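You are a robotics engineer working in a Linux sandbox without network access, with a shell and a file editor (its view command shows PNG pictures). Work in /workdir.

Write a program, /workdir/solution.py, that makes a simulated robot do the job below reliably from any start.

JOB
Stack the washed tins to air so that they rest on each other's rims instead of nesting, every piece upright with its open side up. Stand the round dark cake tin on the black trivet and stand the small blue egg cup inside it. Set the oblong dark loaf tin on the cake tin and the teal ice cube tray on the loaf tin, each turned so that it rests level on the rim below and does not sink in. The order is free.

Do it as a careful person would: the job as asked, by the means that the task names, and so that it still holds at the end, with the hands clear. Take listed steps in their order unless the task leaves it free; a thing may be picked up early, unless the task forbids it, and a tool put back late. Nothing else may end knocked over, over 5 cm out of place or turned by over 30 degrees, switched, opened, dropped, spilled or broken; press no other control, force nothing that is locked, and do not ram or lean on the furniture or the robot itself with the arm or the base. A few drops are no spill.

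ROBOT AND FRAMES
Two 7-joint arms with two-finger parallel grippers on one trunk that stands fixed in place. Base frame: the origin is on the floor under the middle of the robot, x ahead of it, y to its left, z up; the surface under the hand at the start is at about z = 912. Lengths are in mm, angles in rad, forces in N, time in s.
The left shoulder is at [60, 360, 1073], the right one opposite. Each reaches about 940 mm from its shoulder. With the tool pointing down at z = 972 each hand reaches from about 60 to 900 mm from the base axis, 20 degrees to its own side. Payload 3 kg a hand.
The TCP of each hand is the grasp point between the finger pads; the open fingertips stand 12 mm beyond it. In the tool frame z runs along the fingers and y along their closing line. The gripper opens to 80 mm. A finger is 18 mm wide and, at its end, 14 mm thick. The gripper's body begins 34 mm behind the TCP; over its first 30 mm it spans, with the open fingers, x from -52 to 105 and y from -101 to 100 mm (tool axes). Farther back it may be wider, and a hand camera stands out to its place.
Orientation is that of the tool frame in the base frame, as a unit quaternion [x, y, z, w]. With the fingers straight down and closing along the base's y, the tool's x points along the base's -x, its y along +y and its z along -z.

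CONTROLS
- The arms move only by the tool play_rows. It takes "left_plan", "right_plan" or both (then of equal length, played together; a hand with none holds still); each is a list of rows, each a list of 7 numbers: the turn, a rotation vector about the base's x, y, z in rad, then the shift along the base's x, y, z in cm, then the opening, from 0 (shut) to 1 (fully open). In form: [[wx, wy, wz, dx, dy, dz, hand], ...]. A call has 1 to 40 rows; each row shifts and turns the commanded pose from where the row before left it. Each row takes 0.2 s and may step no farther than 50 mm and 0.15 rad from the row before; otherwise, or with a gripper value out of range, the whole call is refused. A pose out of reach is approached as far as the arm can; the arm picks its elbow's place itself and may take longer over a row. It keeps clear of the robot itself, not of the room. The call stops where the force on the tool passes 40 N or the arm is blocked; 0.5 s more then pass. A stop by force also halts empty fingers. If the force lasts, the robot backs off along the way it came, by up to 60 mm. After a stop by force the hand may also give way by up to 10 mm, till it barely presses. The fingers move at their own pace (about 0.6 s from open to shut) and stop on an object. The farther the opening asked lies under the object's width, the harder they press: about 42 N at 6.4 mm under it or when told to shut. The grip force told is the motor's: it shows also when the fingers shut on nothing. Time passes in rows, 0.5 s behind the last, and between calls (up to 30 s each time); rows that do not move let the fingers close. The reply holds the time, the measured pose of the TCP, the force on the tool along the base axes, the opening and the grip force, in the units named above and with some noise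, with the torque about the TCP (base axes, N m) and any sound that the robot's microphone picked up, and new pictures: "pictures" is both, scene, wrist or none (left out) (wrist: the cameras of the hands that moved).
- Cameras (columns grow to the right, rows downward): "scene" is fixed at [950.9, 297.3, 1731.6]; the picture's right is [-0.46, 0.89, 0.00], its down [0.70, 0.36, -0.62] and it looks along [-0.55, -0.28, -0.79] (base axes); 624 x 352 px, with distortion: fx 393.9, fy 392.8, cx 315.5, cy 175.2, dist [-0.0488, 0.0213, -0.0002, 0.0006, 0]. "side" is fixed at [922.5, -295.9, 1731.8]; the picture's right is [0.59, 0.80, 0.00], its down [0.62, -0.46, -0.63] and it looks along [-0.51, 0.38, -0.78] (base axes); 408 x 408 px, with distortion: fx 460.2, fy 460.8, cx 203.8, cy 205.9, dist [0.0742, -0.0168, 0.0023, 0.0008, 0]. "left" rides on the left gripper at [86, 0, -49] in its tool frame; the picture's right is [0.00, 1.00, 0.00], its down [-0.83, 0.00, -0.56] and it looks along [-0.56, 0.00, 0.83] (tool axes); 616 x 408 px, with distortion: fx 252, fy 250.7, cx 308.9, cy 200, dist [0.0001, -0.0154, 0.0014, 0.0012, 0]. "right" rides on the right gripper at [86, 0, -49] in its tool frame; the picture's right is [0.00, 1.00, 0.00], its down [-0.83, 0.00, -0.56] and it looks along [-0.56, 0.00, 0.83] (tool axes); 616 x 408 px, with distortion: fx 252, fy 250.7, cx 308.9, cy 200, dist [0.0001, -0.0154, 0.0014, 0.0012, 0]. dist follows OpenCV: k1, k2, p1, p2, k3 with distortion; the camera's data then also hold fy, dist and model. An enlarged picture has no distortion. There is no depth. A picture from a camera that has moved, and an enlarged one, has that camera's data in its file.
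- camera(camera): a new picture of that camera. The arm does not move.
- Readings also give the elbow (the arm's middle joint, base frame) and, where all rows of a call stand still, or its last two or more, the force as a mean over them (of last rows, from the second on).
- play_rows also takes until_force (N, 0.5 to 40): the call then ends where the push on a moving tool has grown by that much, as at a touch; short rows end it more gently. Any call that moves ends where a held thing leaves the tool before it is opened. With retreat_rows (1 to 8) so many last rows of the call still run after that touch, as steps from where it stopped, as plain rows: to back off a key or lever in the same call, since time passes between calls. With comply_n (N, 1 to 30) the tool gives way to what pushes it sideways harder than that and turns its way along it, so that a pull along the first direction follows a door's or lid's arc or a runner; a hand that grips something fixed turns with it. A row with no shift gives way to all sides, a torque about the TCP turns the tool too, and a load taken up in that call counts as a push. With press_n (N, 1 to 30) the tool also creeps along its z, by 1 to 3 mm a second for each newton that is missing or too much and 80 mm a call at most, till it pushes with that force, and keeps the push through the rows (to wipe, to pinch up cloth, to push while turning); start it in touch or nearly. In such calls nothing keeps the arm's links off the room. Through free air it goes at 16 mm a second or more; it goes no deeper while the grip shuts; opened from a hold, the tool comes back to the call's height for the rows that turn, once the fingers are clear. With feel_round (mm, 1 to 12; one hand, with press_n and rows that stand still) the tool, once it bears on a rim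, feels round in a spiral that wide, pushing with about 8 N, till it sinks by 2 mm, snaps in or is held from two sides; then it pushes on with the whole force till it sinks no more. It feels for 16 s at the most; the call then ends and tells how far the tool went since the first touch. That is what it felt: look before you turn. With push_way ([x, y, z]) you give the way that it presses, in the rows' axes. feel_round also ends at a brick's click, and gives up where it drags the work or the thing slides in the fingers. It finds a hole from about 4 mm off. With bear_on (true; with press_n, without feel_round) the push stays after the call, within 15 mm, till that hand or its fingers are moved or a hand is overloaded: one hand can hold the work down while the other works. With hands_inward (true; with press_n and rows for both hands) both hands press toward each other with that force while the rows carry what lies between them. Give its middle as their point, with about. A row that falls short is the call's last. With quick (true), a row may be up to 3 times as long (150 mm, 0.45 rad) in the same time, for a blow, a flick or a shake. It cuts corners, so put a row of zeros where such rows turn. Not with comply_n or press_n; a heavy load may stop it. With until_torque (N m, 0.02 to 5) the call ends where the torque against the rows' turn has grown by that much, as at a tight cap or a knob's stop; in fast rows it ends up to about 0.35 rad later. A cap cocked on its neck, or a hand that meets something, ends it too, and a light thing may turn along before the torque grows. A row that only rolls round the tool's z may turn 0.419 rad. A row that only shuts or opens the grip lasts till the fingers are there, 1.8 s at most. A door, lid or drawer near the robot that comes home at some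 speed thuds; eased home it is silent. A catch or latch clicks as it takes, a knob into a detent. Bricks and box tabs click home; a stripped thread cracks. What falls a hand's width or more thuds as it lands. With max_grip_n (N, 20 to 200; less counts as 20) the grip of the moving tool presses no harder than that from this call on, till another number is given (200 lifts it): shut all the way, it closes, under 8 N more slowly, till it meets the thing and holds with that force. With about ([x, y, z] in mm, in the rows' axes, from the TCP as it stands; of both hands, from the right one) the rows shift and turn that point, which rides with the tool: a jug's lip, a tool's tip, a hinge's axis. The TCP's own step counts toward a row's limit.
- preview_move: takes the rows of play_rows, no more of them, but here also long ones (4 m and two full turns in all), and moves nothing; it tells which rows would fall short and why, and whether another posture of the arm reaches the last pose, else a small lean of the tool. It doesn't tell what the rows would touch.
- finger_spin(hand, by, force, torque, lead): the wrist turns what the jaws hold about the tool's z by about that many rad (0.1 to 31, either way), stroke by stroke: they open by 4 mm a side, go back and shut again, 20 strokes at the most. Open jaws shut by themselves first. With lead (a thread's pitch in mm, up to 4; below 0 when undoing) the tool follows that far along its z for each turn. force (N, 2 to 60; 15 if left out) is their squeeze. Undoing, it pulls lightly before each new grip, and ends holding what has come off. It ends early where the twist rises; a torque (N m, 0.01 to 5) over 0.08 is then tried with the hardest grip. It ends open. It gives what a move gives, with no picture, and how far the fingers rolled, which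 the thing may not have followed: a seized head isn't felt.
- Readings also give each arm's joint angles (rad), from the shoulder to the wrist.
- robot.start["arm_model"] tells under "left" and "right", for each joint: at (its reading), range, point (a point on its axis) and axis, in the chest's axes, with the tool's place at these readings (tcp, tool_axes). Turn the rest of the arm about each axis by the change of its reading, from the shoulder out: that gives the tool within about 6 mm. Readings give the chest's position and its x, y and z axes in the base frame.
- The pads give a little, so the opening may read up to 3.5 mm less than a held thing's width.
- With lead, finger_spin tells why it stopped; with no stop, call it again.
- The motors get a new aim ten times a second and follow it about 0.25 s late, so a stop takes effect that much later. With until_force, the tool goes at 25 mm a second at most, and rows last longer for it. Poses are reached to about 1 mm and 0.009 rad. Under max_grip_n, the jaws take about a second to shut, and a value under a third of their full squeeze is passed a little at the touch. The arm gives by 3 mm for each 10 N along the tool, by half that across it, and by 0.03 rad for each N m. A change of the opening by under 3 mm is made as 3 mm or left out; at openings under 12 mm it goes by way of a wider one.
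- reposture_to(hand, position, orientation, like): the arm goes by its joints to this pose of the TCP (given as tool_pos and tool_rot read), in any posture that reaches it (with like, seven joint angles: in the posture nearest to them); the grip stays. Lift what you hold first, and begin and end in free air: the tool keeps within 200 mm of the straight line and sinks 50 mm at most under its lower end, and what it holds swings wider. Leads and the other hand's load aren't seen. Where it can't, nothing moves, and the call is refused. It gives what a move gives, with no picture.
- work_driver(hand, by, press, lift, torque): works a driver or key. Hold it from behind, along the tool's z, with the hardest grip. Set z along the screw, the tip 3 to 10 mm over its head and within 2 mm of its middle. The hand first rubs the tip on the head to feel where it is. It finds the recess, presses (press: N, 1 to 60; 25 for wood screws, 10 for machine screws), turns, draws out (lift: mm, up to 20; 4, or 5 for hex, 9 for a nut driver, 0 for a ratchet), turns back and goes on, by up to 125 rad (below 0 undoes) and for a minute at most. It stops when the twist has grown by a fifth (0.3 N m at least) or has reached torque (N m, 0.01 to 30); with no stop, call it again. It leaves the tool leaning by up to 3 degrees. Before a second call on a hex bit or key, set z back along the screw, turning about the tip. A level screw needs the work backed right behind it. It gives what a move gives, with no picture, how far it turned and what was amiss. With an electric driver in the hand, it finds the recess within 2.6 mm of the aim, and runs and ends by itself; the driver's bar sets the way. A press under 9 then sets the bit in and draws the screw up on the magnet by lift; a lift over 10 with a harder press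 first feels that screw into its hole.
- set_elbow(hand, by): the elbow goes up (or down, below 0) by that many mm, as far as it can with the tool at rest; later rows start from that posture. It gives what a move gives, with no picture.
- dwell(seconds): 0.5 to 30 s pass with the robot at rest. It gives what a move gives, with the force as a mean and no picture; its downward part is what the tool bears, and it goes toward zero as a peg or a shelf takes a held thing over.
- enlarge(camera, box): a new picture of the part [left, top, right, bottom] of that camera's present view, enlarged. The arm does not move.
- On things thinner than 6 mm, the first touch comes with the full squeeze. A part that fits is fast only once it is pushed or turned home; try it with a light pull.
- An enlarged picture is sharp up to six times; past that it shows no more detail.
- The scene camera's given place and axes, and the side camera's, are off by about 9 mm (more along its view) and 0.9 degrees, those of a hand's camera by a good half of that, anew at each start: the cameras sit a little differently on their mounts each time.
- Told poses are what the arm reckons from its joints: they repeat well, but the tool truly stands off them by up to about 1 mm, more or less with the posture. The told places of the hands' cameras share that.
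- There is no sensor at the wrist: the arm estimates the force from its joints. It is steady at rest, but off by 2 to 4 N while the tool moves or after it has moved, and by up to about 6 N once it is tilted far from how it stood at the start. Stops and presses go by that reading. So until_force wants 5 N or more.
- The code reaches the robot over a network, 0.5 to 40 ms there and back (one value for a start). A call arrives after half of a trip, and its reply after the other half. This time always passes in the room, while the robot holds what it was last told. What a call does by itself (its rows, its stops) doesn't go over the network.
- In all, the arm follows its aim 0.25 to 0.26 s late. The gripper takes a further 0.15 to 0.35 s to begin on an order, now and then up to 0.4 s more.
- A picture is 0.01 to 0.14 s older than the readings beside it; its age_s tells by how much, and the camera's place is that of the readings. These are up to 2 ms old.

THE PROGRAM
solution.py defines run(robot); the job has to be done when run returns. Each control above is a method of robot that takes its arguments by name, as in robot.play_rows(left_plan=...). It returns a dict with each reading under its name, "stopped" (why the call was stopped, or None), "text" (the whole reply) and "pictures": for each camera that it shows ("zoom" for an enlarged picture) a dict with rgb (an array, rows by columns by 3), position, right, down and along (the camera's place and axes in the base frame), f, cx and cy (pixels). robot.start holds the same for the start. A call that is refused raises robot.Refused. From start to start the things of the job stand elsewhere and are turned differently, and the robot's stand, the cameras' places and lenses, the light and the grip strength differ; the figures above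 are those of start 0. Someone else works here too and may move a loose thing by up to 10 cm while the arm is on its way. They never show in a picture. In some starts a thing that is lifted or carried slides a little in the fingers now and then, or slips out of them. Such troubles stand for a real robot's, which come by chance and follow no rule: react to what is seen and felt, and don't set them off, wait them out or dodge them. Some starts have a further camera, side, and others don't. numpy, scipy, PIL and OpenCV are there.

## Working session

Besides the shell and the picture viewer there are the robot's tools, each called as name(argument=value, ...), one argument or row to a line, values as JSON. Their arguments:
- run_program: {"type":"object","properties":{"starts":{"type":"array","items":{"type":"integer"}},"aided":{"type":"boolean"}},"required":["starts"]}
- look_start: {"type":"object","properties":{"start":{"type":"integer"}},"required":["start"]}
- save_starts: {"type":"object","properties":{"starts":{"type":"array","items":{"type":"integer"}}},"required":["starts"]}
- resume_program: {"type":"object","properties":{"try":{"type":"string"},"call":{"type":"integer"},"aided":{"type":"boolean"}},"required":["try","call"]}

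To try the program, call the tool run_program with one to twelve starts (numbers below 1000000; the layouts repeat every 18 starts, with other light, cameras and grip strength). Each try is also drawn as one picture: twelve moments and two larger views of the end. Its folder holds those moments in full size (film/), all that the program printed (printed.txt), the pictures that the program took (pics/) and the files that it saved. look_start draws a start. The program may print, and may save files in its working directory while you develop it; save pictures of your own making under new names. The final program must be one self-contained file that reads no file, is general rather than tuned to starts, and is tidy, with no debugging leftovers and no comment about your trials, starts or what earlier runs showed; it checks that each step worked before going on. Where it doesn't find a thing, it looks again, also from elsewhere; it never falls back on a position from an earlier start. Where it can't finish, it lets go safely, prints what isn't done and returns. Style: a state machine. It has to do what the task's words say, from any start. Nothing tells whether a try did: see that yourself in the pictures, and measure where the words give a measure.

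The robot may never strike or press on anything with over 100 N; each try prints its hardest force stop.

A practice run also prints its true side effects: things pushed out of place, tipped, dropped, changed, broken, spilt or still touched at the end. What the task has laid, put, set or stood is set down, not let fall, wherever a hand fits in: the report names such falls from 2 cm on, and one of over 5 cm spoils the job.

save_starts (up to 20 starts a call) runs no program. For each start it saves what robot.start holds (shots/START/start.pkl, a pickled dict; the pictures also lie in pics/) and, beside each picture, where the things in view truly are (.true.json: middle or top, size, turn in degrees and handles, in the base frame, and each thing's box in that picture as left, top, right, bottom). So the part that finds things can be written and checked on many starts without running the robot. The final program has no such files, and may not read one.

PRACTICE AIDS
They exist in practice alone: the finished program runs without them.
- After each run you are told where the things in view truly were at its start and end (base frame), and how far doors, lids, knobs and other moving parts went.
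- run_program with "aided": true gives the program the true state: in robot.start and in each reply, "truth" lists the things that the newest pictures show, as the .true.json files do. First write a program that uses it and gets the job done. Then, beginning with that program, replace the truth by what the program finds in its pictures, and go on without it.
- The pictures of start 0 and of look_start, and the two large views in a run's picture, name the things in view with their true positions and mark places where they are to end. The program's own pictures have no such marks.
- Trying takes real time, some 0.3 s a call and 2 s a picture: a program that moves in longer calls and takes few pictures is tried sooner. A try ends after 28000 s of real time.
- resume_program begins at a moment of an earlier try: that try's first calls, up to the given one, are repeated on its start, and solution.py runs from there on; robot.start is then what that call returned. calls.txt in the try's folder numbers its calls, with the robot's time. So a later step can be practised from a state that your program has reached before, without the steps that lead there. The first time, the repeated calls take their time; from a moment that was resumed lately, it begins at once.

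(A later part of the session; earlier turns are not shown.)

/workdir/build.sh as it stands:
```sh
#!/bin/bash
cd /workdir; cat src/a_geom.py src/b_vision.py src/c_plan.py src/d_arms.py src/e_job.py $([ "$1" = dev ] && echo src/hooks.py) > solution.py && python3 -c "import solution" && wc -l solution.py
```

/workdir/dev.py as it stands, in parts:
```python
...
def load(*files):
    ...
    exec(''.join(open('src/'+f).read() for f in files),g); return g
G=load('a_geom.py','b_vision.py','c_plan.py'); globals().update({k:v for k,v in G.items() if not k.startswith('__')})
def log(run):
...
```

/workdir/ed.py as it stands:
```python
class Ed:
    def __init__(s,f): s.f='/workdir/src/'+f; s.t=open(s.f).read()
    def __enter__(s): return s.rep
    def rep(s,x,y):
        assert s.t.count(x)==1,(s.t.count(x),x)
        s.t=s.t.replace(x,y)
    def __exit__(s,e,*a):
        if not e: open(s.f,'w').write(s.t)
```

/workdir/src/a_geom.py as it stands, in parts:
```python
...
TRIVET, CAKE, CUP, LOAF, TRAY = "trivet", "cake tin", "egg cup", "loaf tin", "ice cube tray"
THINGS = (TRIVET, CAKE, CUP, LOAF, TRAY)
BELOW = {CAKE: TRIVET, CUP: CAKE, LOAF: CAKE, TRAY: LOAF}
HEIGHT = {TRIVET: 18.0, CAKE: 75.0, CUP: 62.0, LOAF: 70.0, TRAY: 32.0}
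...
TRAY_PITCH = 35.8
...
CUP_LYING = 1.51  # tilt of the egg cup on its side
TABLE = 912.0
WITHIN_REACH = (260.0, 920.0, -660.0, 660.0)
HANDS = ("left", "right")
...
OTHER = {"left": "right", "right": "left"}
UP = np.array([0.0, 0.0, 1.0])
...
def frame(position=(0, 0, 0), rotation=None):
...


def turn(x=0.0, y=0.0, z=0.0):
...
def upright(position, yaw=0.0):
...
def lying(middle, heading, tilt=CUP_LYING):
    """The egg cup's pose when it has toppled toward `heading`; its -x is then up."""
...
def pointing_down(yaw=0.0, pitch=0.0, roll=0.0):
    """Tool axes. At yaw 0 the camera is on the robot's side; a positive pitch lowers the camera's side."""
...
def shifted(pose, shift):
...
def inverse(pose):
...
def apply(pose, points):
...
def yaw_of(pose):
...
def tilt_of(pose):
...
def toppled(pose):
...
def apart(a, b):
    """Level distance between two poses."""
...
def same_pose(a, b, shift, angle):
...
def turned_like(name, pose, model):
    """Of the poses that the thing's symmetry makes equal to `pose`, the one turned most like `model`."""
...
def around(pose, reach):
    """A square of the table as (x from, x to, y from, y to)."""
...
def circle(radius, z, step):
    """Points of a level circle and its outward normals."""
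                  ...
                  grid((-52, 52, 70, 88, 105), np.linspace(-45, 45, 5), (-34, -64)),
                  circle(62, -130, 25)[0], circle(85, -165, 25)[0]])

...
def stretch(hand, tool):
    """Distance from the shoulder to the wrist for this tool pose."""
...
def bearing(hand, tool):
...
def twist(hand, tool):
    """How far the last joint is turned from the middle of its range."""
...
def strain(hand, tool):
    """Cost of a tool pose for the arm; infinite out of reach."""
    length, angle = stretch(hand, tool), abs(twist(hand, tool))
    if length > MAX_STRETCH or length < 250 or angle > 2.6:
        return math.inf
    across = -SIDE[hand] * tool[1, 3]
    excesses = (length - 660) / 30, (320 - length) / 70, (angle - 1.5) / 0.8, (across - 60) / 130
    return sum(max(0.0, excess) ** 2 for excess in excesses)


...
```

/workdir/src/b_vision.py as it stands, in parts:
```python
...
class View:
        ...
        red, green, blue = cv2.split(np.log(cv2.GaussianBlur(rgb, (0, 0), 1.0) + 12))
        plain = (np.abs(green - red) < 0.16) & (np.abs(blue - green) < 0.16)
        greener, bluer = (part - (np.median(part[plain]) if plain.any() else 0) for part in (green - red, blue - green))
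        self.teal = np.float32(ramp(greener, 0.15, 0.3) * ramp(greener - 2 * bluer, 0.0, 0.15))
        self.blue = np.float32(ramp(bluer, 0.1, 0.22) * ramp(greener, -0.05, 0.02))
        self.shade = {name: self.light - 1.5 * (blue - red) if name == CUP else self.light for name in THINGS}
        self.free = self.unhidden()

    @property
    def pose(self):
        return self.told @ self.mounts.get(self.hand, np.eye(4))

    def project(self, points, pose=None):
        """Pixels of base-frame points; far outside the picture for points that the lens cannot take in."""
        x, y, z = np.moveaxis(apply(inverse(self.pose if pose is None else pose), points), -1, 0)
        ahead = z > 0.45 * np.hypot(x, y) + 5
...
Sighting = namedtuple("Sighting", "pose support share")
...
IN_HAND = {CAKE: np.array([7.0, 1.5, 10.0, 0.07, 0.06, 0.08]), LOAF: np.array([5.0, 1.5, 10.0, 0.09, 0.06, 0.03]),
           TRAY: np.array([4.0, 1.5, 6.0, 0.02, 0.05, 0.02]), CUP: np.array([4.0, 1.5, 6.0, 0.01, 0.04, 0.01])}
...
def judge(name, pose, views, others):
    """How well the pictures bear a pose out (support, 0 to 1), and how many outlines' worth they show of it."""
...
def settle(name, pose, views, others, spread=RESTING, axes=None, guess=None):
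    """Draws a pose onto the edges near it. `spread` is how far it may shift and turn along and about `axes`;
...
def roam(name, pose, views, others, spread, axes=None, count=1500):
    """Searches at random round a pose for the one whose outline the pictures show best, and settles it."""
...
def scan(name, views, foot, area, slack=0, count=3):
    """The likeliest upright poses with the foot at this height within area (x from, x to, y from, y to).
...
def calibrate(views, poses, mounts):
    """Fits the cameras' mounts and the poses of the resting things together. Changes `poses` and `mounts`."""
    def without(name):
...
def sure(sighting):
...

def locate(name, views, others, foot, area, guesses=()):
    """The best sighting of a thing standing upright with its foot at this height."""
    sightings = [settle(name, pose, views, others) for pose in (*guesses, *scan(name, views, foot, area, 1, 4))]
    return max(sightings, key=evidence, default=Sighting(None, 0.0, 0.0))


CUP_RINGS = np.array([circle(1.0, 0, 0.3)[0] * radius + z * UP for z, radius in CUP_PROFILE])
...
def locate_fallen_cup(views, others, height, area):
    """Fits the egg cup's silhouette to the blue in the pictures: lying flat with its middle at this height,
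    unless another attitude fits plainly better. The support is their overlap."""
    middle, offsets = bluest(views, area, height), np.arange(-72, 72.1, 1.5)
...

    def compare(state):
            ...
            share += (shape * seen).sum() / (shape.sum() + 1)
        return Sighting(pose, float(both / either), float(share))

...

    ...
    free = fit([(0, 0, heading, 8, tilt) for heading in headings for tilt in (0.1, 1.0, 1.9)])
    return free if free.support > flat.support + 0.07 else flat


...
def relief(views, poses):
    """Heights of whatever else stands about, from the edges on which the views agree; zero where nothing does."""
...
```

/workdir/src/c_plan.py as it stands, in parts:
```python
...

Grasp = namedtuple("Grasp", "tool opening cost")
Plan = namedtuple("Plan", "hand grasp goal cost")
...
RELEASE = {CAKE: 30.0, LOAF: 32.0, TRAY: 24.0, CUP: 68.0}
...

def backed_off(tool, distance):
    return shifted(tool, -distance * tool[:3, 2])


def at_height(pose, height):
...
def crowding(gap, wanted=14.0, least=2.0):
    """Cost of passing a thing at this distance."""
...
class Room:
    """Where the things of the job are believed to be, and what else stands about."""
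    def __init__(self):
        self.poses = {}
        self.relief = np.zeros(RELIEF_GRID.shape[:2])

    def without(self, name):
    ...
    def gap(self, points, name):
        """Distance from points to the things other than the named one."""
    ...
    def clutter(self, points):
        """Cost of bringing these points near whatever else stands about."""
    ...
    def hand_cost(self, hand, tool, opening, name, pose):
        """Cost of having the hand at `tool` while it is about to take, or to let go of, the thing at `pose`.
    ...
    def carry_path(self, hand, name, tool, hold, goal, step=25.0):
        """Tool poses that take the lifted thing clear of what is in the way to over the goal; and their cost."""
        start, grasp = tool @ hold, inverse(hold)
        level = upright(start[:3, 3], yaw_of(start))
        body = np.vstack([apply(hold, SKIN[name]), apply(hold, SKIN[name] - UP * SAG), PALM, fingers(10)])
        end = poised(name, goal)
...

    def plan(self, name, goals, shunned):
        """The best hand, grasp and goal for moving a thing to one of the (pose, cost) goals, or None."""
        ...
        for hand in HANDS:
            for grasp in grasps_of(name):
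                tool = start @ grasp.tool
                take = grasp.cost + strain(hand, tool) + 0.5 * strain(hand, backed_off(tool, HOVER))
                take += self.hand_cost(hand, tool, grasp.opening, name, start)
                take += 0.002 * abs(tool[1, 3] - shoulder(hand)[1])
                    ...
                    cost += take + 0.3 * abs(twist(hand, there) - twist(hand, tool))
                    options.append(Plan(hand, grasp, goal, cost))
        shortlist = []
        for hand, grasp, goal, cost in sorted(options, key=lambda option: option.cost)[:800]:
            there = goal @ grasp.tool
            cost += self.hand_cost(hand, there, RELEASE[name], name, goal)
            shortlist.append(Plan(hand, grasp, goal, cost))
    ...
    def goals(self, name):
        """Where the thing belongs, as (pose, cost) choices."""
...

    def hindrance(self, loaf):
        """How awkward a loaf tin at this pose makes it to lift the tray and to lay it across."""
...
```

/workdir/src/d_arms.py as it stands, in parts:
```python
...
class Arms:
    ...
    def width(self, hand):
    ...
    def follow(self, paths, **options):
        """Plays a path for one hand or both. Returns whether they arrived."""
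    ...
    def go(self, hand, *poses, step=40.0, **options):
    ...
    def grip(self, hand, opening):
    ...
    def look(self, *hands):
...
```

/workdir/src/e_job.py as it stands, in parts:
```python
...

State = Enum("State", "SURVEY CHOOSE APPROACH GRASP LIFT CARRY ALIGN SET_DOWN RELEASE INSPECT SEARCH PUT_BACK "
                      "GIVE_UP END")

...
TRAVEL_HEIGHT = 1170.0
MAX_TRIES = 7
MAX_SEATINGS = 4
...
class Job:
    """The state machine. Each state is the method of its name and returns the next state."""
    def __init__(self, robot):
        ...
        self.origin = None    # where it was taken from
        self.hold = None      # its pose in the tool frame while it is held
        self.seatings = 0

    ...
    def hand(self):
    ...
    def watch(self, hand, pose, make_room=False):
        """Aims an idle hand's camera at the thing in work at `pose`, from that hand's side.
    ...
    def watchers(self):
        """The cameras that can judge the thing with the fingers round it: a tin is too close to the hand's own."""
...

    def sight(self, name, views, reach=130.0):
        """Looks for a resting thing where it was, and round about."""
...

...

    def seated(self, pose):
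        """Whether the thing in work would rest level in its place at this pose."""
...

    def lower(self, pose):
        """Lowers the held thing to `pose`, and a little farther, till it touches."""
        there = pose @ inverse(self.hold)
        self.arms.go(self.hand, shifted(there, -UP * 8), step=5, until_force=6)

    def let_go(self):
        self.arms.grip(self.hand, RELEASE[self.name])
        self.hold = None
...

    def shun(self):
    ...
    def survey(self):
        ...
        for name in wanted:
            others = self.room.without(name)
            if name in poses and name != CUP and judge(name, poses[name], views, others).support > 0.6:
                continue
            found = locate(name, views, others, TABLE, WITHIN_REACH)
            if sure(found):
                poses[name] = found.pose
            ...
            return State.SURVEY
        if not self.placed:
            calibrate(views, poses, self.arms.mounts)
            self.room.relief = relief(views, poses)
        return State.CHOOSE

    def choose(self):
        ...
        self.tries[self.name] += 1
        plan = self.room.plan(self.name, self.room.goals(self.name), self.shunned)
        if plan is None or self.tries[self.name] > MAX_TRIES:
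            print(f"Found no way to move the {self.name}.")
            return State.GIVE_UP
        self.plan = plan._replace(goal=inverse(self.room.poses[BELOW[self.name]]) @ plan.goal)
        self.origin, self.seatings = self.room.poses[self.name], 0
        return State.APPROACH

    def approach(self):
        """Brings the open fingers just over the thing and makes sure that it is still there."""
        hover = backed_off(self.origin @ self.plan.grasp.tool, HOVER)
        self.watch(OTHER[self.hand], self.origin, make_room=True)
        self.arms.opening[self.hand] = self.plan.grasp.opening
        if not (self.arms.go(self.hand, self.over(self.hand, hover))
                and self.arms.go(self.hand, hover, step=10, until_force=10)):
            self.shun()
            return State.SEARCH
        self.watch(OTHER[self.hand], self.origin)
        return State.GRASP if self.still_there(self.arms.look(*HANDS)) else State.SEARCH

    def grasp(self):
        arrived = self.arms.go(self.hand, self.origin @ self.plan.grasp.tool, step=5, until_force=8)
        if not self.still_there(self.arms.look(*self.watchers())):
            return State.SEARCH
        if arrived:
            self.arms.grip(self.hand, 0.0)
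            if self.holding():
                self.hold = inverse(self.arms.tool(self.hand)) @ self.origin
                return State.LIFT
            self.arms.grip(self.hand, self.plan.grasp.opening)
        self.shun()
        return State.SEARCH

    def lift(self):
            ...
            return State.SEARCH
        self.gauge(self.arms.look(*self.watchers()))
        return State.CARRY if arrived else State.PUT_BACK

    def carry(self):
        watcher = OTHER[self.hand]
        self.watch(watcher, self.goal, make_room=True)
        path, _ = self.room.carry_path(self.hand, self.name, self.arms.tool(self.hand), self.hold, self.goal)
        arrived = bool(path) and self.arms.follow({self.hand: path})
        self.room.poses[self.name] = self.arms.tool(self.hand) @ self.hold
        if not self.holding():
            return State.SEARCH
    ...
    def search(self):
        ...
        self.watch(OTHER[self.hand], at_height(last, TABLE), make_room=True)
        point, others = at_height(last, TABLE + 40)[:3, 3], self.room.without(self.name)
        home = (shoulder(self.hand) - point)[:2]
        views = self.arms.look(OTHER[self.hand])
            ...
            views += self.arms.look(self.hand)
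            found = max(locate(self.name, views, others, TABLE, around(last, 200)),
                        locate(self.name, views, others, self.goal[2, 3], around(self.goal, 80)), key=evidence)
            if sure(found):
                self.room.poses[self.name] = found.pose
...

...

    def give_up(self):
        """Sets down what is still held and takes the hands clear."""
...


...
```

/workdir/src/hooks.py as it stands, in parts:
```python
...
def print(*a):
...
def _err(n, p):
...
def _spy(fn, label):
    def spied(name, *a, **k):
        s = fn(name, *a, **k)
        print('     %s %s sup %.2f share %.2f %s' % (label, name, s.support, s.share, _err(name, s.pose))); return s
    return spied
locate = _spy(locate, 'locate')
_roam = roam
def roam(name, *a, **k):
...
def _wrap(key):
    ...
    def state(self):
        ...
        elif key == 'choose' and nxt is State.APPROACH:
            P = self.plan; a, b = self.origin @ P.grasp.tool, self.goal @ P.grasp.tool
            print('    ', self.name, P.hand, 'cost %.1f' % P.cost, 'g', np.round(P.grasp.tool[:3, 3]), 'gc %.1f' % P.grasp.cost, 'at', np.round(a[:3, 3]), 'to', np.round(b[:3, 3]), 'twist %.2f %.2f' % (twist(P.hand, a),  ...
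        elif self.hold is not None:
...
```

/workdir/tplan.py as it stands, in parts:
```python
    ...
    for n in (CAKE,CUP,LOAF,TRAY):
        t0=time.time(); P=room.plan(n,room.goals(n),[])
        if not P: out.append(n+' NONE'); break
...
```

```bash
cd /workdir && python3 - <<'E'
from ed import Ed
with Ed('b_vision.py') as rep:
    rep('''    unless another attitude fits plainly better. The support is their overlap."""''','''    unless another attitude fits plainly better. The support is the square of their overlap."""''')
    rep('return Sighting(pose, float(both / either), float(share))','return Sighting(pose, float(both / either) ** 2, float(share))')
    rep('free.support > flat.support + 0.07','free.support > flat.support + 0.11')
    rep('''def locate(name, views, others, foot, area, guesses=()):''','''def locate(name, views, others, foot, area):''')
    rep('''for pose in (*guesses, *scan(name, views, foot, area, 1, 4))]''','''for pose in scan(name, views, foot, area, 1, 4)]''')
with Ed('a_geom.py') as rep:
    rep('''circle(62, -130, 25)[0], circle(85, -165, 25)[0]])''','''circle(62, -130, 25)[0], circle(85, -165, 25)[0], circle(62, -230, 40)[0]])''')
    rep('''    excesses = (length - 660) / 30, (320 - length) / 70, (angle - 1.5) / 0.8, (across - 60) / 130
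''','''    outward = (turn(z=-bearing(hand, tool)) @ tool[:3, 2])[0]
    wrist_height = tool[2, 3] - 207.0 * tool[2, 2] - 88.0 * outward - TABLE
    excesses = ((length - 660) / 30, (320 - length) / 70, (angle - 1.5) / 0.8, (across - 60) / 130,
                (130 - wrist_height) / 20)
''')
with Ed('c_plan.py') as rep:
    t=open('src/c_plan.py').read()
    rep(t[t.index('Grasp = namedtuple'):t.index('def backed_off')],'''Pinch = namedtuple("Pinch", "opening release least most")  # finger gaps: before, after, and while it holds
Grasp = namedtuple("Grasp", "tool pinch cost")
Plan = namedtuple("Plan", "hand grasp goal cost")

HOVER = 50.0
CLEARANCE = 38.0
SAG = 20.0
PINCH = {CAKE: Pinch(40.0, 30.0, 1.2, 12.0), LOAF: Pinch(38.0, 32.0, 1.2, 12.0), TRAY: Pinch(27.0, 24.0, 2.0, 12.0),
         CUP: Pinch(80.0, 68.0, 36.0, 54.0)}


def grasps_of(name):
    """Tool poses in the thing's frame. Tins are pinched deep on a wall, so that the lip lies over the pads."""
    found = []

    def add(position, rotation, cost):
        found.append(Grasp(frame(position, rotation), PINCH[name], cost))

    for flip in (0.0, math.pi):
        if name == CAKE:
            for angle in np.radians(np.arange(0, 360, 15)):
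                add(turn(z=angle) @ (0, 96.5, 52), pointing_down(angle + flip), 0.0)
        elif name == LOAF:
            for angle, out, lean, cost in ((0, 52.0, 0.14, 0.0), (1, 112.5, 0.17, 3.0),
                                           (2, 52.0, 0.14, 0.0), (3, 112.5, 0.17, 3.0)):
                wall = turn(z=angle * math.pi / 2)
                add(wall @ (0, out, 48), wall @ turn(x=-lean) @ pointing_down(flip), cost)
        elif name == TRAY:
            for row in range(-2, 3):
                for pitch in (0.0, -0.15):
                    add((row * TRAY_PITCH, 0, 22), pointing_down(flip, pitch), 1.2 * row ** 2 - 8 * pitch)
        else:
            for angle in np.radians(np.arange(0, 180, 15)):
                for pitch in (0.0, -0.17, -0.28):
                    add((0, 0, 47 - 12 * pitch), pointing_down(angle + flip, pitch), -5 * pitch)
    return found


def grasps_of_fallen_cup():
    """Leaning grasps on the bowl, with which it can be stood up, and grasps from straight above: on the bowl,
    on the stem and from end to end, with which it can be laid down where there is more room."""
    stem, ends = Pinch(40.0, 40.0, 15.0, 34.0), Pinch(80.0, 80.0, 54.0, 68.0)
    above = [pointing_down(0.0, CUP_LYING), pointing_down(math.pi, -CUP_LYING)]
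    leaning = [pointing_down(0.0, 0.68), *(pointing_down(math.pi, pitch) for pitch in (-1.05, -1.13, -1.2))]
    found = [Grasp(frame((0, 0, 47), rotation), PINCH[CUP]._replace(opening=opening), cost)
             for rotation in above + leaning for opening, cost in ((76.0, 0.0), (64.0, 1.0))]
    found += [Grasp(frame((0, 0, 19), rotation), stem, 1.0) for rotation in above]
    return found + [Grasp(frame((-rise, 0, 31), rotation @ turn(z=math.pi / 2)), ends, rise / 4)
                    for rotation in above for rise in (12, 22)]


''')
    rep('''        self.poses = {}
''','''        self.poses = {}
        self.homes = {}
''')
    rep('''        level = upright(start[:3, 3], yaw_of(start))
''','''        swing = start[:3, :3] @ goal[:3, :3].T
        yaw = math.atan2(swing[1, 0] - swing[0, 1], swing[0, 0] + swing[1, 1])
        level = frame(start[:3, 3], turn(z=yaw) @ goal[:3, :3]) if toppled(start) == toppled(goal) else start
''')
    rep('''            for grasp in grasps_of(name):
''','''            for grasp in grasps_of_fallen_cup() if toppled(start) else grasps_of(name):
''')
    rep('tool, grasp.opening, name, start)','tool, grasp.pinch.opening, name, start)')
    rep('''                    options.append(Plan(hand, grasp, goal, cost))
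''','''                    if there[2, 2] < -0.3:
                        options.append(Plan(hand, grasp, goal, cost))
''')
    rep('there, RELEASE[name], name, goal)','there, grasp.pinch.release, name, goal)')
    rep('''    def hindrance(self, loaf):''','''    def spots(self):
        """Free places for the egg cup, as (position, cost): on the table, since things stood there or on both sides."""
        cup, cake, trivet = (at_height(self.homes[name], TABLE)[:3, 3] for name in (CUP, CAKE, TRIVET))
        places = [start + part * (end - start) for start, end in ((cup, trivet), (cake, cup), (cake, trivet))
                  for part in (0.0, 0.12, 0.24)]
        rings = [circle(30, 25, 15)[0] + place for place in places]
        return [(place, crowding(self.gap(ring, CUP), wanted=60.0, least=15.0) + self.clutter(ring))
                for place, ring in zip(places, rings)]

    def rescue(self, shunned):
        """A plan to stand the fallen egg cup up or, if that is awkward where it lies, to lay it on a free place."""
        yaws = np.radians(np.arange(0, 360, 20))
        spots = [(place, cost) for place, cost in self.spots() if cost < math.inf]
        standing = [(upright(place, yaw), cost) for place, cost in spots for yaw in yaws]
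        flat = [(lying(place + UP * 23, yaw), 2 * cost + 14) for place, cost in spots for yaw in yaws[::2]
                if apart(frame(place), self.poses[CUP]) > 20]
        plans = [self.plan(CUP, goals, shunned) for goals in (standing, flat)]
        return min(filter(None, plans), key=lambda plan: plan.cost, default=None)

    def hindrance(self, loaf):''')
with Ed('e_job.py') as rep:
    rep('''SEARCH PUT_BACK "
                      "GIVE_UP END")''','''SEARCH PUT_BACK "
                      "PARK GIVE_UP END")''')
    rep('''MAX_TRIES = 7''','''MAX_TRIES = 10''')
    rep('''        self.hold = None      # its pose in the tool frame while it is held
''','''        self.spot = None      # where on the table it is to be set down, if it does not go onto the stack
        self.taken = None     # its pose in the tool frame as the fingers shut
        self.hold = None      # that pose as last measured, while it is held
''')
    t=open('src/e_job.py').read()
    rep(t[t.index('    def sight(self'):t.index('    def seated(self')],'''    def sight(self, name, views):
        """Looks for a resting thing where it was and, unless it shows as well there, round about."""
        known, others = self.room.poses[name], self.room.without(name)
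        if toppled(known):
            found = locate_fallen_cup(views, others, apply(known, UP * HEIGHT[name] / 2)[2], around(known, 130))
        else:
            here, found = settle(name, known, views, others), locate(name, views, others, known[2, 3], around(known, 130))
            if not sure(found) or found.support < here.support + 0.06:
                found = here
        return found._replace(pose=turned_like(name, found.pose, known))

    def find(self, name, views, area):
        """Looks for a thing that may be anywhere in an area of the table, in its place on the stack, or toppled."""
        others = self.room.without(name)
        levels = [(TABLE, area)]
        if self.tries[name]:
            seat = frame(self.room.seat(name))
            levels.append((seat[2, 3], around(seat, 80)))
            if name == CUP:
                fallen = max((locate_fallen_cup(views, others, foot + 23, part) for foot, part in levels), key=evidence)
                if sure(fallen) and toppled(fallen.pose):
                    return fallen
        return max((locate(name, views, others, foot, part) for foot, part in levels), key=evidence)

    def refresh(self, name, views):
        """Updates a resting thing's pose. Returns False if it is plainly gone."""
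        found = self.sight(name, views)
        if sure(found):
            self.room.poses[name] = found.pose
        return found.share < 0.3 or found.support > 0.4

    def still_there(self, views):
        known, found = self.room.poses[self.name], self.sight(self.name, views)
        if sure(found):
            return same_pose(found.pose, known, 7.0, 0.2 if toppled(known) else 0.06)
        return found.share < 0.3

    def holding(self):
        return self.pinch.least < self.arms.width(self.hand) < self.pinch.most

    def gauge(self, views):
        """Measures how the thing sits in the hand, since it may have turned or slid."""
        tool = self.arms.tool(self.hand)
        found = roam(self.name, tool @ self.taken, views, self.room.without(self.name), IN_HAND[self.name], tool)
        if sure(found):
            self.hold = inverse(tool) @ turned_like(self.name, found.pose, tool @ self.taken)
        self.room.poses[self.name] = tool @ self.hold

    def bring(self, goal):
        """Carries the held thing to over the goal. Returns whether it got there."""
        self.watch(OTHER[self.hand], goal, make_room=True)
        path, _ = self.room.carry_path(self.hand, self.name, self.arms.tool(self.hand), self.hold, goal)
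        arrived = bool(path) and self.arms.follow({self.hand: path})
        self.room.poses[self.name] = self.arms.tool(self.hand) @ self.hold
        return arrived

''')
    rep('''    @property
    def goal(self):''','''    @property
    def pinch(self):
        return self.plan.grasp.pinch

    @property
    def goal(self):''')
    rep('''        """Lowers the held thing to `pose`, and a little farther, till it touches."""
        there = pose @ inverse(self.hold)
        self.arms.go(self.hand, shifted(there, -UP * 8), step=5, until_force=6)
''','''        """Lowers the held thing to `pose`, and a little farther, till it touches. An early touch is felt twice."""
        there = pose @ inverse(self.hold)
        for force in (6, 8):
            self.arms.go(self.hand, shifted(there, -UP * 10), step=5, until_force=force)
            if self.arms.tool(self.hand)[2, 3] < there[2, 3] + 8 or not self.holding():
                break
        self.room.poses[self.name] = self.arms.tool(self.hand) @ self.hold
''')
    rep('self.arms.grip(self.hand, RELEASE[self.name])','self.arms.grip(self.hand, self.pinch.release)')
    rep('''            others = self.room.without(name)
            if name in poses and name != CUP and judge(name, poses[name], views, others).support > 0.6:
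                continue
            found = locate(name, views, others, TABLE, WITHIN_REACH)
''','''            if name in poses and name != CUP and judge(name, poses[name], views, self.room.without(name)).support > 0.6:
                continue
            found = self.find(name, views, WITHIN_REACH)
''')
    rep('''        if not self.placed:
            calibrate(views, poses, self.arms.mounts)
            self.room.relief = relief(views, poses)
''','''        if not self.room.homes:
            calibrate(views, poses, self.arms.mounts)
            self.room.homes, self.room.relief = dict(poses), relief(views, poses)
''')
    rep('''        plan = self.room.plan(self.name, self.room.goals(self.name), self.shunned)
        if plan is None or self.tries[self.name] > MAX_TRIES:
            print(f"Found no way to move the {self.name}.")
            return State.GIVE_UP
        self.plan = plan._replace(goal=inverse(self.room.poses[BELOW[self.name]]) @ plan.goal)
        self.origin, self.seatings = self.room.poses[self.name], 0
''','''        self.origin, self.seatings = self.room.poses[self.name], 0
        if toppled(self.origin):
            plan = self.room.rescue(self.shunned)
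        else:
            plan = self.room.plan(self.name, self.room.goals(self.name), self.shunned)
        if plan is None or self.tries[self.name] > MAX_TRIES:
            print(f"Found no way to move the {self.name}.")
            return State.GIVE_UP
        self.spot = plan.goal if toppled(self.origin) else None
        self.plan = plan._replace(goal=inverse(self.room.poses[BELOW[self.name]]) @ plan.goal)
''')
    rep('self.arms.opening[self.hand] = self.plan.grasp.opening','self.arms.opening[self.hand] = self.pinch.opening')
    rep('self.hold = inverse(self.arms.tool(self.hand)) @ self.origin','self.hold = self.taken = inverse(self.arms.tool(self.hand)) @ self.origin')
    rep('self.arms.grip(self.hand, self.plan.grasp.opening)','self.arms.grip(self.hand, self.pinch.opening)')
    rep('''        self.gauge(self.arms.look(*self.watchers()))
        return State.CARRY if arrived else State.PUT_BACK

    def carry(self):
        watcher = OTHER[self.hand]
        self.watch(watcher, self.goal, make_room=True)
        path, _ = self.room.carry_path(self.hand, self.name, self.arms.tool(self.hand), self.hold, self.goal)
        arrived = bool(path) and self.arms.follow({self.hand: path})
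        self.room.poses[self.name] = self.arms.tool(self.hand) @ self.hold
''','''        if not arrived:
            return State.PUT_BACK
        if self.spot is not None:
            return State.PARK
        self.gauge(self.arms.look(*self.watchers()))
        return State.CARRY

    def carry(self):
        arrived = self.bring(self.goal)
''')
    rep('''        point, others = at_height(last, TABLE + 40)[:3, 3], self.room.without(self.name)
''','''        point = at_height(last, TABLE + 40)[:3, 3]
''')
    rep('''            found = max(locate(self.name, views, others, TABLE, around(last, 200)),
                        locate(self.name, views, others, self.goal[2, 3], around(self.goal, 80)), key=evidence)
''','''            found = self.find(self.name, views, around(last, 200))
''')
    t=open('src/e_job.py').read()
    rep(t[t.index('        self.shun()\n        path, _ = self.room.carry_path(self.hand, self.name, self.arms.tool(self.hand), self.hold, self.origin)'):t.index('    def give_up')],'''        self.shun()
        self.spot = self.origin
        return State.PARK

    def park(self):
        """Sets the held thing down on its spot of the table."""
        arrived = self.bring(self.spot)
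        if not self.holding():
            return State.SEARCH
        if not arrived and self.spot is not self.origin:
            return State.PUT_BACK
        self.lower(self.spot if arrived else at_height(self.room.poses[self.name], TABLE))
        self.let_go()
        return State.SEARCH

''')
with Ed('hooks.py') as rep:
    rep('''    def spied(name, *a, **k):
        s = fn(name, *a, **k)
''','''    def spied(*a, **k):
        s = fn(*a, **k); name = a[0] if isinstance(a[0], str) else CUP
''')
    rep('''locate = _spy(locate, 'locate')
''','''locate_fallen_cup = _spy(locate_fallen_cup, 'fallen')
def _spym(key):
    fn = getattr(Job, key)
    def spied(self, name, *a, **k):
        s = fn(self, name, *a, **k)
        print('     %s %s sup %.2f share %.2f %s' % (key, name, s.support, s.share, _err(name, s.pose))); return s
    setattr(Job, key, spied)
_spym('sight'); _spym('find')
''')
    rep('''P = self.plan; a, b = self.origin @ P.grasp.tool, self.goal @ P.grasp.tool''','''P = self.plan; a, b = self.origin @ P.grasp.tool, self.goal @ P.grasp.tool
            if self.spot is not None: print('     spot tilt %.0f; tool tilts %.0f %.0f' % (math.degrees(tilt_of(self.spot)), 180 - math.degrees(tilt_of(a)), 180 - math.degrees(tilt_of(b))), P.grasp.pinch)''')
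open('build.sh','w').write('''#!/bin/bash
# ./build.sh [dev [extra.py]]
cd /workdir; cat src/a_geom.py src/b_vision.py src/c_plan.py src/d_arms.py src/e_job.py $([ "$1" = dev ] && echo src/hooks.py) $2 > solution.py && python3 -c "import solution" && wc -l solution.py
''')
E
cat > tr.py <<'E'
# rescue plans for random lying cups
import json,sys
from dev import *
import multiprocessing as mp
def layout(s):
    T={}
    for f in glob.glob(f'shots/{s}/pics/*.true.json'):
        for t in json.load(open(f))['things']: T.setdefault(t['name'],t)
    room=Room()
    for n in THINGS: t=T[n]; room.poses[n]=upright([*t['centre'][:2],t['foot_top_z'][0]],math.radians(t['yaw']))
    room.homes=dict(room.poses); return room
def one(s):
    room=layout(s%18); rng=np.random.default_rng(s)
    room.poses[CAKE]=upright(room.seat(CAKE))
    intin=s%6==5
    while True:
        c=(room.seat(CUP)+np.r_[rng.uniform(-70,70,2),23]) if intin else room.homes[CUP][:3,3]+np.r_[rng.uniform(-60,100),rng.uniform(-60,160),23]
        p=lying(c,rng.uniform(0,6.28)); g=room.gap(apply(p,CUP_RINGS[:,::2].reshape(-1,3))[lambda_(p)],CUP)
        if 0<g<(4 if s%2 else 99): break
    out=['%d gap %.0f %s'%(s,g,'TIN' if intin else '')]
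    for k in range(3):
        room.poses[CUP]=p; t0=time.time(); P=room.rescue([])
        if not P: out.append('NONE'); break
        a,b=p@P.grasp.tool,P.goal@P.grasp.tool
        out.append('%s c%.1f w%d tilt %d>%d to %s str %d %d tw %.1f %.1f %.1fs'%(P.hand[0],P.cost,P.grasp.pinch.least,180-math.degrees(tilt_of(a)),180-math.degrees(tilt_of(b)),np.int32(P.goal[:2,3]),stretch(P.hand,a),stretch(P.hand,b),twist(P.hand,a),twist(P.hand,b),time.time()-t0)); p=P.goal
        if not toppled(p): break
    print(' | '.join(out),flush=True)
def lambda_(p):
    q=apply(p,CUP_RINGS[:,::2].reshape(-1,3)); return q[:,2]>q[:,2].min()+10
if __name__=='__main__':
    with mp.Pool(2) as p: p.map(one,range(36),1)
E
OMP_NUM_THREADS=1 python3 tr.py
```

```text
1 gap 1  | r c16.4 w15 tilt 0>0 to [519  43] str 492 546 tw 0.9 -0.8 0.3s | r c15.1 w36 tilt 0>0 to [519  43] str 574 574 tw -0.8 -0.8 0.5s | r c15.1 w36 tilt 0>0 to [519  43] str 574 574 tw -0.8 -0.8 0.5s
2 gap 89  | r c0.0 w36 tilt 21>64 to [ 613 -345] str 359 650 tw -1.4 -1.3 1.5s
0 gap 12  | r c2.5 w36 tilt 21>64 to [462  50] str 411 438 tw 1.6 0.9 3.1s
4 gap 41  | r c1.1 w36 tilt 26>60 to [530  14] str 535 444 tw 1.5 1.0 2.8s
5 gap 1 TIN | NONE
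3 gap 1  | l c6.0 w36 tilt 47>38 to [421   4] str 656 329 tw -0.0 -0.0 3.6s
6 gap 31  | r c0.4 w36 tilt 26>60 to [ 499 -277] str 326 335 tw 1.0 0.7 1.9s
7 gap 1  | r c17.8 w54 tilt 0>0 to [ 545 -255] str 432 445 tw 0.7 0.6 0.4s | r c1.1 w36 tilt 47>38 to [ 576 -255] str 636 330 tw -0.9 -1.1 1.6s
8 gap 20  | r c15.8 w15 tilt 0>0 to [ 686 -330] str 509 534 tw 1.1 1.2 0.5s | r c14.3 w36 tilt 0>0 to [ 686 -330] str 523 523 tw 1.2 1.2 0.7s | r c14.3 w36 tilt 0>0 to [ 686 -330] str 523 523 tw 1.2 1.2 0.7s
9 gap 3  | r c17.2 w54 tilt 0>0 to [553 -39] str 420 478 tw 0.6 0.5 0.3s | r c1.3 w36 tilt 21>64 to [524 -49] str 387 518 tw -1.1 0.4 2.1s
11 gap 3 TIN | NONE
10 gap 66  | r c1.0 w36 tilt 26>60 to [533  41] str 577 468 tw 1.5 1.0 3.4s
12 gap 31  | r c14.5 w36 tilt 0>0 to [495  23] str 367 507 tw 0.4 0.5 0.8s | l c2.2 w36 tilt 26>60 to [480  50] str 344 489 tw 0.3 -0.4 1.3s
14 gap 12  | r c0.9 w36 tilt 26>60 to [480  50] str 414 447 tw 0.8 0.9 4.7s
15 gap 1  | r c1.0 w36 tilt 26>60 to [528   3] str 415 494 tw 0.7 0.7 4.5s
16 gap 30  | r c15.8 w15 tilt 0>0 to [523  19] str 405 530 tw -0.3 -0.1 0.5s | l c16.2 w15 tilt 0>0 to [523  19] str 483 483 tw -0.4 -0.4 0.6s | l c16.2 w15 tilt 0>0 to [523  19] str 483 483 tw -0.4 -0.4 0.6s
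17 gap 0 TIN | NONE
18 gap 34  | r c14.5 w36 tilt 0>0 to [477  23] str 399 495 tw 0.6 0.5 0.9s | l c0.6 w36 tilt 26>60 to [455 100] str 329 551 tw 0.3 0.2 1.6s
19 gap 2  | r c17.8 w54 tilt 0>0 to [558  36] str 582 560 tw 0.5 -1.0 0.3s | l c0.8 w36 tilt 26>60 to [543  63] str 393 580 tw 0.2 -0.2 1.3s
20 gap 19  | r c0.8 w36 tilt 26>60 to [ 573 -454] str 347 466 tw 0.5 0.5 4.4s
21 gap 0  | r c18.4 w54 tilt 0>0 to [450  -6] str 255 433 tw -0.4 -0.4 0.5s | l c1.2 w36 tilt 26>60 to [430  50] str 330 464 tw 1.3 -0.3 2.1s
22 gap 34  | r c14.5 w36 tilt 0>0 to [506  -5] str 413 533 tw -0.4 -0.8 0.6s | r c15.0 w36 tilt 0>0 to [506  -5] str 533 533 tw -0.8 -0.8 0.9s | r c15.0 w36 tilt 0>0 to [506  -5] str 533 533 tw -0.8 -0.8 0.9s
23 gap 1 TIN | NONE
24 gap 92  | r c1.0 w36 tilt 17>68 to [ 467 -329] str 279 562 tw -0.5 -0.6 1.8s
25 gap 0  | r c14.7 w36 tilt 0>0 to [ 605 -265] str 547 430 tw -1.6 -1.4 0.7s | r c0.5 w36 tilt 21>64 to [ 576 -255] str 367 599 tw -1.4 -1.5 1.7s
26 gap 59  | r c14.3 w36 tilt 0>0 to [ 647 -323] str 541 543 tw -0.3 -0.2 0.6s | r c14.3 w36 tilt 0>0 to [ 647 -323] str 543 543 tw -0.2 -0.2 0.7s | r c14.3 w36 tilt 0>0 to [ 647 -323] str 543 543 tw -0.2 -0.2 0.7s
27 gap 3  | r c4.6 w36 tilt 26>60 to [519 -10] str 517 418 tw 1.7 1.1 2.1s
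28 gap 89  | r c0.9 w36 tilt 21>64 to [ 559 -387] str 315 558 tw -1.9 -1.5 1.6s
29 gap 3 TIN | l c22.1 w54 tilt 0>0 to [520 126] str 650 437 tw 0.3 0.8 0.7s | l c1.4 w36 tilt 47>38 to [480 100] str 458 308 tw -0.5 0.1 1.5s
30 gap 10  | r c15.9 w15 tilt 0>0 to [461  -8] str 363 469 tw -0.5 -0.8 0.8s | r c14.9 w36 tilt 0>0 to [461  -8] str 497 497 tw -0.8 -0.8 1.0s | r c14.9 w36 tilt 0>0 to [461  -8] str 497 497 tw -0.8 -0.8 1.0s
Still running in the background as job /tmp/bash_jobs.1000/f73ef33cb6f5 (pid 2737).
```

```bash
kill -- -$(cat /tmp/bash_jobs.1000/f73ef33cb6f5/pid); cd /workdir && python3 - <<'E'
from ed import Ed
with Ed('c_plan.py') as rep:
    t=open('src/c_plan.py').read()
    rep(t[t.index('def grasps_of_fallen_cup'):t.index('def backed_off')],'''def righting_grasps():
    """Leaning grasps on the bowl of the fallen egg cup, with which it can be stood up."""
    return [Grasp(frame((0, 0, 47), pointing_down(flip, pitch)), PINCH[CUP]._replace(opening=opening), cost)
            for flip, pitch in ((math.pi, -1.13), (math.pi, -1.05), (math.pi, -1.2), (0.0, 0.68))
            for opening, cost in ((76.0, 0.0), (64.0, 1.0))]


def freeing_grasps():
    """Grasps on the fallen egg cup from straight above: on the bowl, on the stem and from end to end."""
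    bowl, stem, ends = Pinch(66.0, 66.0, 36.0, 54.0), Pinch(40.0, 40.0, 15.0, 34.0), Pinch(78.0, 78.0, 54.0, 68.0)
    ways = ((0, 45, 0, bowl, 0.0), (19, 45, 0, bowl, 6.0), (0, 19, 0, stem, 1.0), (12, 31, 1, ends, 3.0),
            (22, 31, 1, ends, 5.0))
    return [Grasp(frame((-rise, 0, z), pointing_down(0.0, CUP_LYING) @ turn(z=flip + across * math.pi / 2)), pinch, cost)
            for rise, z, across, pinch, cost in ways for flip in (0.0, math.pi)]


''')
    rep('''    def plan(self, name, goals, shunned):''','''    def plan(self, name, grasps, goals, shunned):''')
    rep('''grasps_of_fallen_cup() if toppled(start) else grasps_of(name):''','''grasps:''')
    rep('''                    if there[2, 2] < -0.3:
                        options.append(Plan(hand, grasp, goal, cost))
''','''                    options.append(Plan(hand, grasp, goal, cost))
''')
    rep(t[t.index('    def rescue(self'):t.index('    def hindrance')],'''    def rescue(self, shunned):
        """A plan to stand the fallen egg cup up or, if it lies awkwardly for that, to lay it where it does not."""
        def awkward(pose):
            tool, pinch, _ = righting_grasps()[0]
            return min(strain(hand, pose @ tool) + self.hand_cost(hand, pose @ tool, pinch.opening, CUP, pose)
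                       for hand in HANDS)

        spots = [(place, yaw, cost) for place, cost in self.spots() if cost < math.inf
                 for yaw in np.radians(np.arange(0, 360, 20))]
        standing = [(upright(place, yaw), cost) for place, yaw, cost in spots]
        flat = [(pose := lying(place + UP * 23, yaw), 10 + cost + awkward(pose)) for place, yaw, cost in spots]
        plans = self.plan(CUP, righting_grasps(), standing, shunned), self.plan(CUP, freeing_grasps(), flat, shunned)
        return min(filter(None, plans), key=lambda plan: plan.cost, default=None)

''')
with Ed('e_job.py') as rep:
    rep('self.room.plan(self.name, self.room.goals(self.name), self.shunned)','self.room.plan(self.name, grasps_of(self.name), self.room.goals(self.name), self.shunned)')
t=open('tplan.py').read().replace('room.plan(n,','room.plan(n,grasps_of(n),'); open('tplan.py','w').write(t)
t=open('tr.py').read().replace("    while True:\n","    for _ in range(3000):\n"); open('tr.py','w').write(t)
E
OMP_NUM_THREADS=1 timeout 500 python3 tr.py | cut -c1-200
```

```text
0 gap 12  | r c2.5 w36 tilt 21>64 to [462  50] str 411 438 tw 1.6 0.9 2.0s
1 gap 1  | r c13.8 w15 tilt 0>0 to [560 100] str 492 582 tw -2.2 -1.5 0.5s | l c1.2 w36 tilt 26>60 to [543  63] str 364 580 tw 1.4 -0.2 1.5s
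2 gap 89  | r c0.0 w36 tilt 21>64 to [ 613 -345] str 359 650 tw -1.4 -1.3 1.1s
3 gap 1  | l c6.0 w36 tilt 47>38 to [421   4] str 656 329 tw -0.0 -0.0 2.8s
4 gap 41  | r c1.1 w36 tilt 26>60 to [530  14] str 535 444 tw 1.5 1.0 2.0s
5 gap 1 TIN | NONE
6 gap 31  | r c0.4 w36 tilt 26>60 to [ 499 -277] str 326 335 tw 1.0 0.7 1.2s
7 gap 1  | r c14.0 w54 tilt 0>0 to [ 552 -235] str 432 445 tw 0.7 -0.1 0.6s | r c0.5 w36 tilt 26>60 to [ 576 -255] str 521 411 tw 1.6 0.8 1.4s
8 gap 20  | r c12.6 w15 tilt 0>0 to [ 647 -283] str 509 521 tw 1.1 -1.6 0.7s | r c0.9 w36 tilt 26>60 to [555  50] str 615 488 tw 1.7 1.0 1.7s
9 gap 3  | r c13.2 w54 tilt 0>0 to [537  47] str 420 516 tw 0.6 0.8 0.5s | r c1.0 w36 tilt 26>60 to [524 -49] str 410 579 tw -0.8 0.1 1.4s
11 gap 3 TIN | NONE
10 gap 66  | r c1.0 w36 tilt 26>60 to [533  41] str 577 468 tw 1.5 1.0 2.9s
12 gap 31  | r c10.6 w36 tilt 0>0 to [508  -8] str 366 479 tw 0.4 0.9 0.8s | l c1.0 w36 tilt 26>60 to [480  50] str 363 489 tw 0.8 -0.4 1.6s
13 gap 114  | r c0.9 w36 tilt 47>38 to [ 547 -314] str 586 302 tw -1.0 -1.4 2.4s
14 gap 12  | r c0.9 w36 tilt 26>60 to [480  50] str 414 447 tw 0.8 0.9 3.8s
16 gap 30  | r c11.4 w36 tilt 0>0 to [533 -29] str 428 514 tw -0.4 0.3 0.8s | l c0.7 w36 tilt 26>60 to [528  50] str 431 581 tw -0.1 -0.1 1.3s
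15 gap 1  | r c1.0 w36 tilt 26>60 to [528   3] str 415 494 tw 0.7 0.7 3.6s
17 gap 0 TIN | l c19.6 w36 tilt 0>0 to [515  -4] str 565 460 tw 0.5 0.8 1.7s | l c0.9 w36 tilt 26>60 to [504 -19] str 366 624 tw 0.8 -0.0 1.5s
18 gap 34  | r c10.6 w36 tilt 0>0 to [477  23] str 399 495 tw 0.6 0.5 0.9s | l c0.6 w36 tilt 26>60 to [455 100] str 329 551 tw 0.3 0.2 1.4s
19 gap 2  | r c13.7 w54 tilt 0>0 to [553 119] str 582 576 tw 0.5 0.7 0.4s | r c1.4 w36 tilt 26>60 to [543  63] str 471 552 tw -0.9 0.7 1.4s
20 gap 19  | r c0.8 w36 tilt 26>60 to [ 573 -454] str 347 466 tw 0.5 0.5 3.2s
21 gap 0  | r c14.4 w54 tilt 0>0 to [450  -6] str 255 433 tw -0.4 -0.4 0.5s | l c1.2 w36 tilt 26>60 to [430  50] str 330 464 tw 1.3 -0.3 1.4s
23 gap 1 TIN | NONE
24 gap 92  | r c1.0 w36 tilt 17>68 to [ 467 -329] str 279 562 tw -0.5 -0.6 1.2s
22 gap 34  | r c10.7 w36 tilt 0>0 to [545  23] str 411 543 tw -0.4 0.6 0.7s | l c0.7 w36 tilt 26>60 to [530  14] str 387 610 tw 0.2 -0.1 1.3s
26 gap 59  | r c10.6 w36 tilt 0>0 to [545  23] str 539 543 tw -0.3 0.6 0.7s | l c0.7 w36 tilt 26>60 to [544  -5] str 387 635 tw 0.2 -0.1 1.2s
25 gap 0  | r c10.7 w36 tilt 0>0 to [522  57] str 549 507 tw -1.6 -1.6 0.8s | r c1.8 w36 tilt 21>64 to [ 576 -255] str 453 599 tw -1.7 -1.5 2.2s
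27 gap 3  | r c4.6 w36 tilt 26>60 to [519 -10] str 517 418 tw 1.7 1.1 1.8s
28 gap 89  | r c0.9 w36 tilt 21>64 to [ 559 -387] str 315 558 tw -1.9 -1.5 2.0s
30 gap 10  | r c12.4 w15 tilt 0>0 to [ 498 -254] str 363 380 tw -0.5 -1.7 1.3s | r c1.2 w36 tilt 26>60 to [485  11] str 468 416 tw 1.6 1.0 2.1s
29 gap 3 TIN | l c17.5 w54 tilt 0>0 to [503 119] str 650 416 tw 0.3 0.5 0.8s | r c1.9 w36 tilt 26>60 to [ 639 -386] str 437 625 tw -0.9 -1.6 4.8s
32 gap 59  | r c1.3 w36 tilt 17>68 to [ 499 -416] str 271 523 tw -1.7 -1.4 1.4s
31 gap 243  | r c0.3 w36 tilt 21>64 to [ 525 -371] str 357 521 tw -1.7 -1.5 1.5s
33 gap 1  | r c13.6 w54 tilt 0>0 to [ 520 -271] str 457 408 tw 0.7 -0.1 0.8s | r c0.4 w36 tilt 26>60 to [ 517 -338] str 489 320 tw 1.7 0.9 1.9s
34 gap 21  | r c0.9 w36 tilt 26>60 to [527   0] str 447 432 tw 1.0 1.1 2.8s
35 gap 2 TIN | l c20.6 w36 tilt 0>0 to [495  76] str 603 444 tw -0.0 -0.6 0.9s | r c0.8 w36 tilt 26>60 to [ 582 -241] str 404 651 tw -0.5 -0.4 1.5s
```

```bash
cd /workdir && cat > src/m_cup.py <<'E'

_carry = Job.carry
def carry(self):
    if self.name == CUP and not getattr(self, 'dropped', 0):
        self.dropped = 1; A, h = self.arms, self.hand
        rng = np.random.default_rng(int(self.origin[0, 3] * 100))
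        t = A.tool(h); to = self.room.poses[TRAY][:3, 3] - t[:3, 3]; to[2] = 0
        off = to / np.linalg.norm(to) * rng.uniform(0, 50) + np.r_[rng.uniform(0, 40), rng.uniform(-20, 20), 10]
        A.go(h, frame(t[:3, 3] + off, pointing_down(rng.uniform(-0.3, 2.0), rng.choice([-0.8, -0.7, 0.7]))))
        A.grip(h, 80.0); self.robot.dwell(seconds=2)
        return State.SEARCH
    return _carry(self)
Job.carry = carry
ORDER = (CAKE, CUP)
E
./build.sh dev src/m_cup.py
```

```text
1464 solution.py
```

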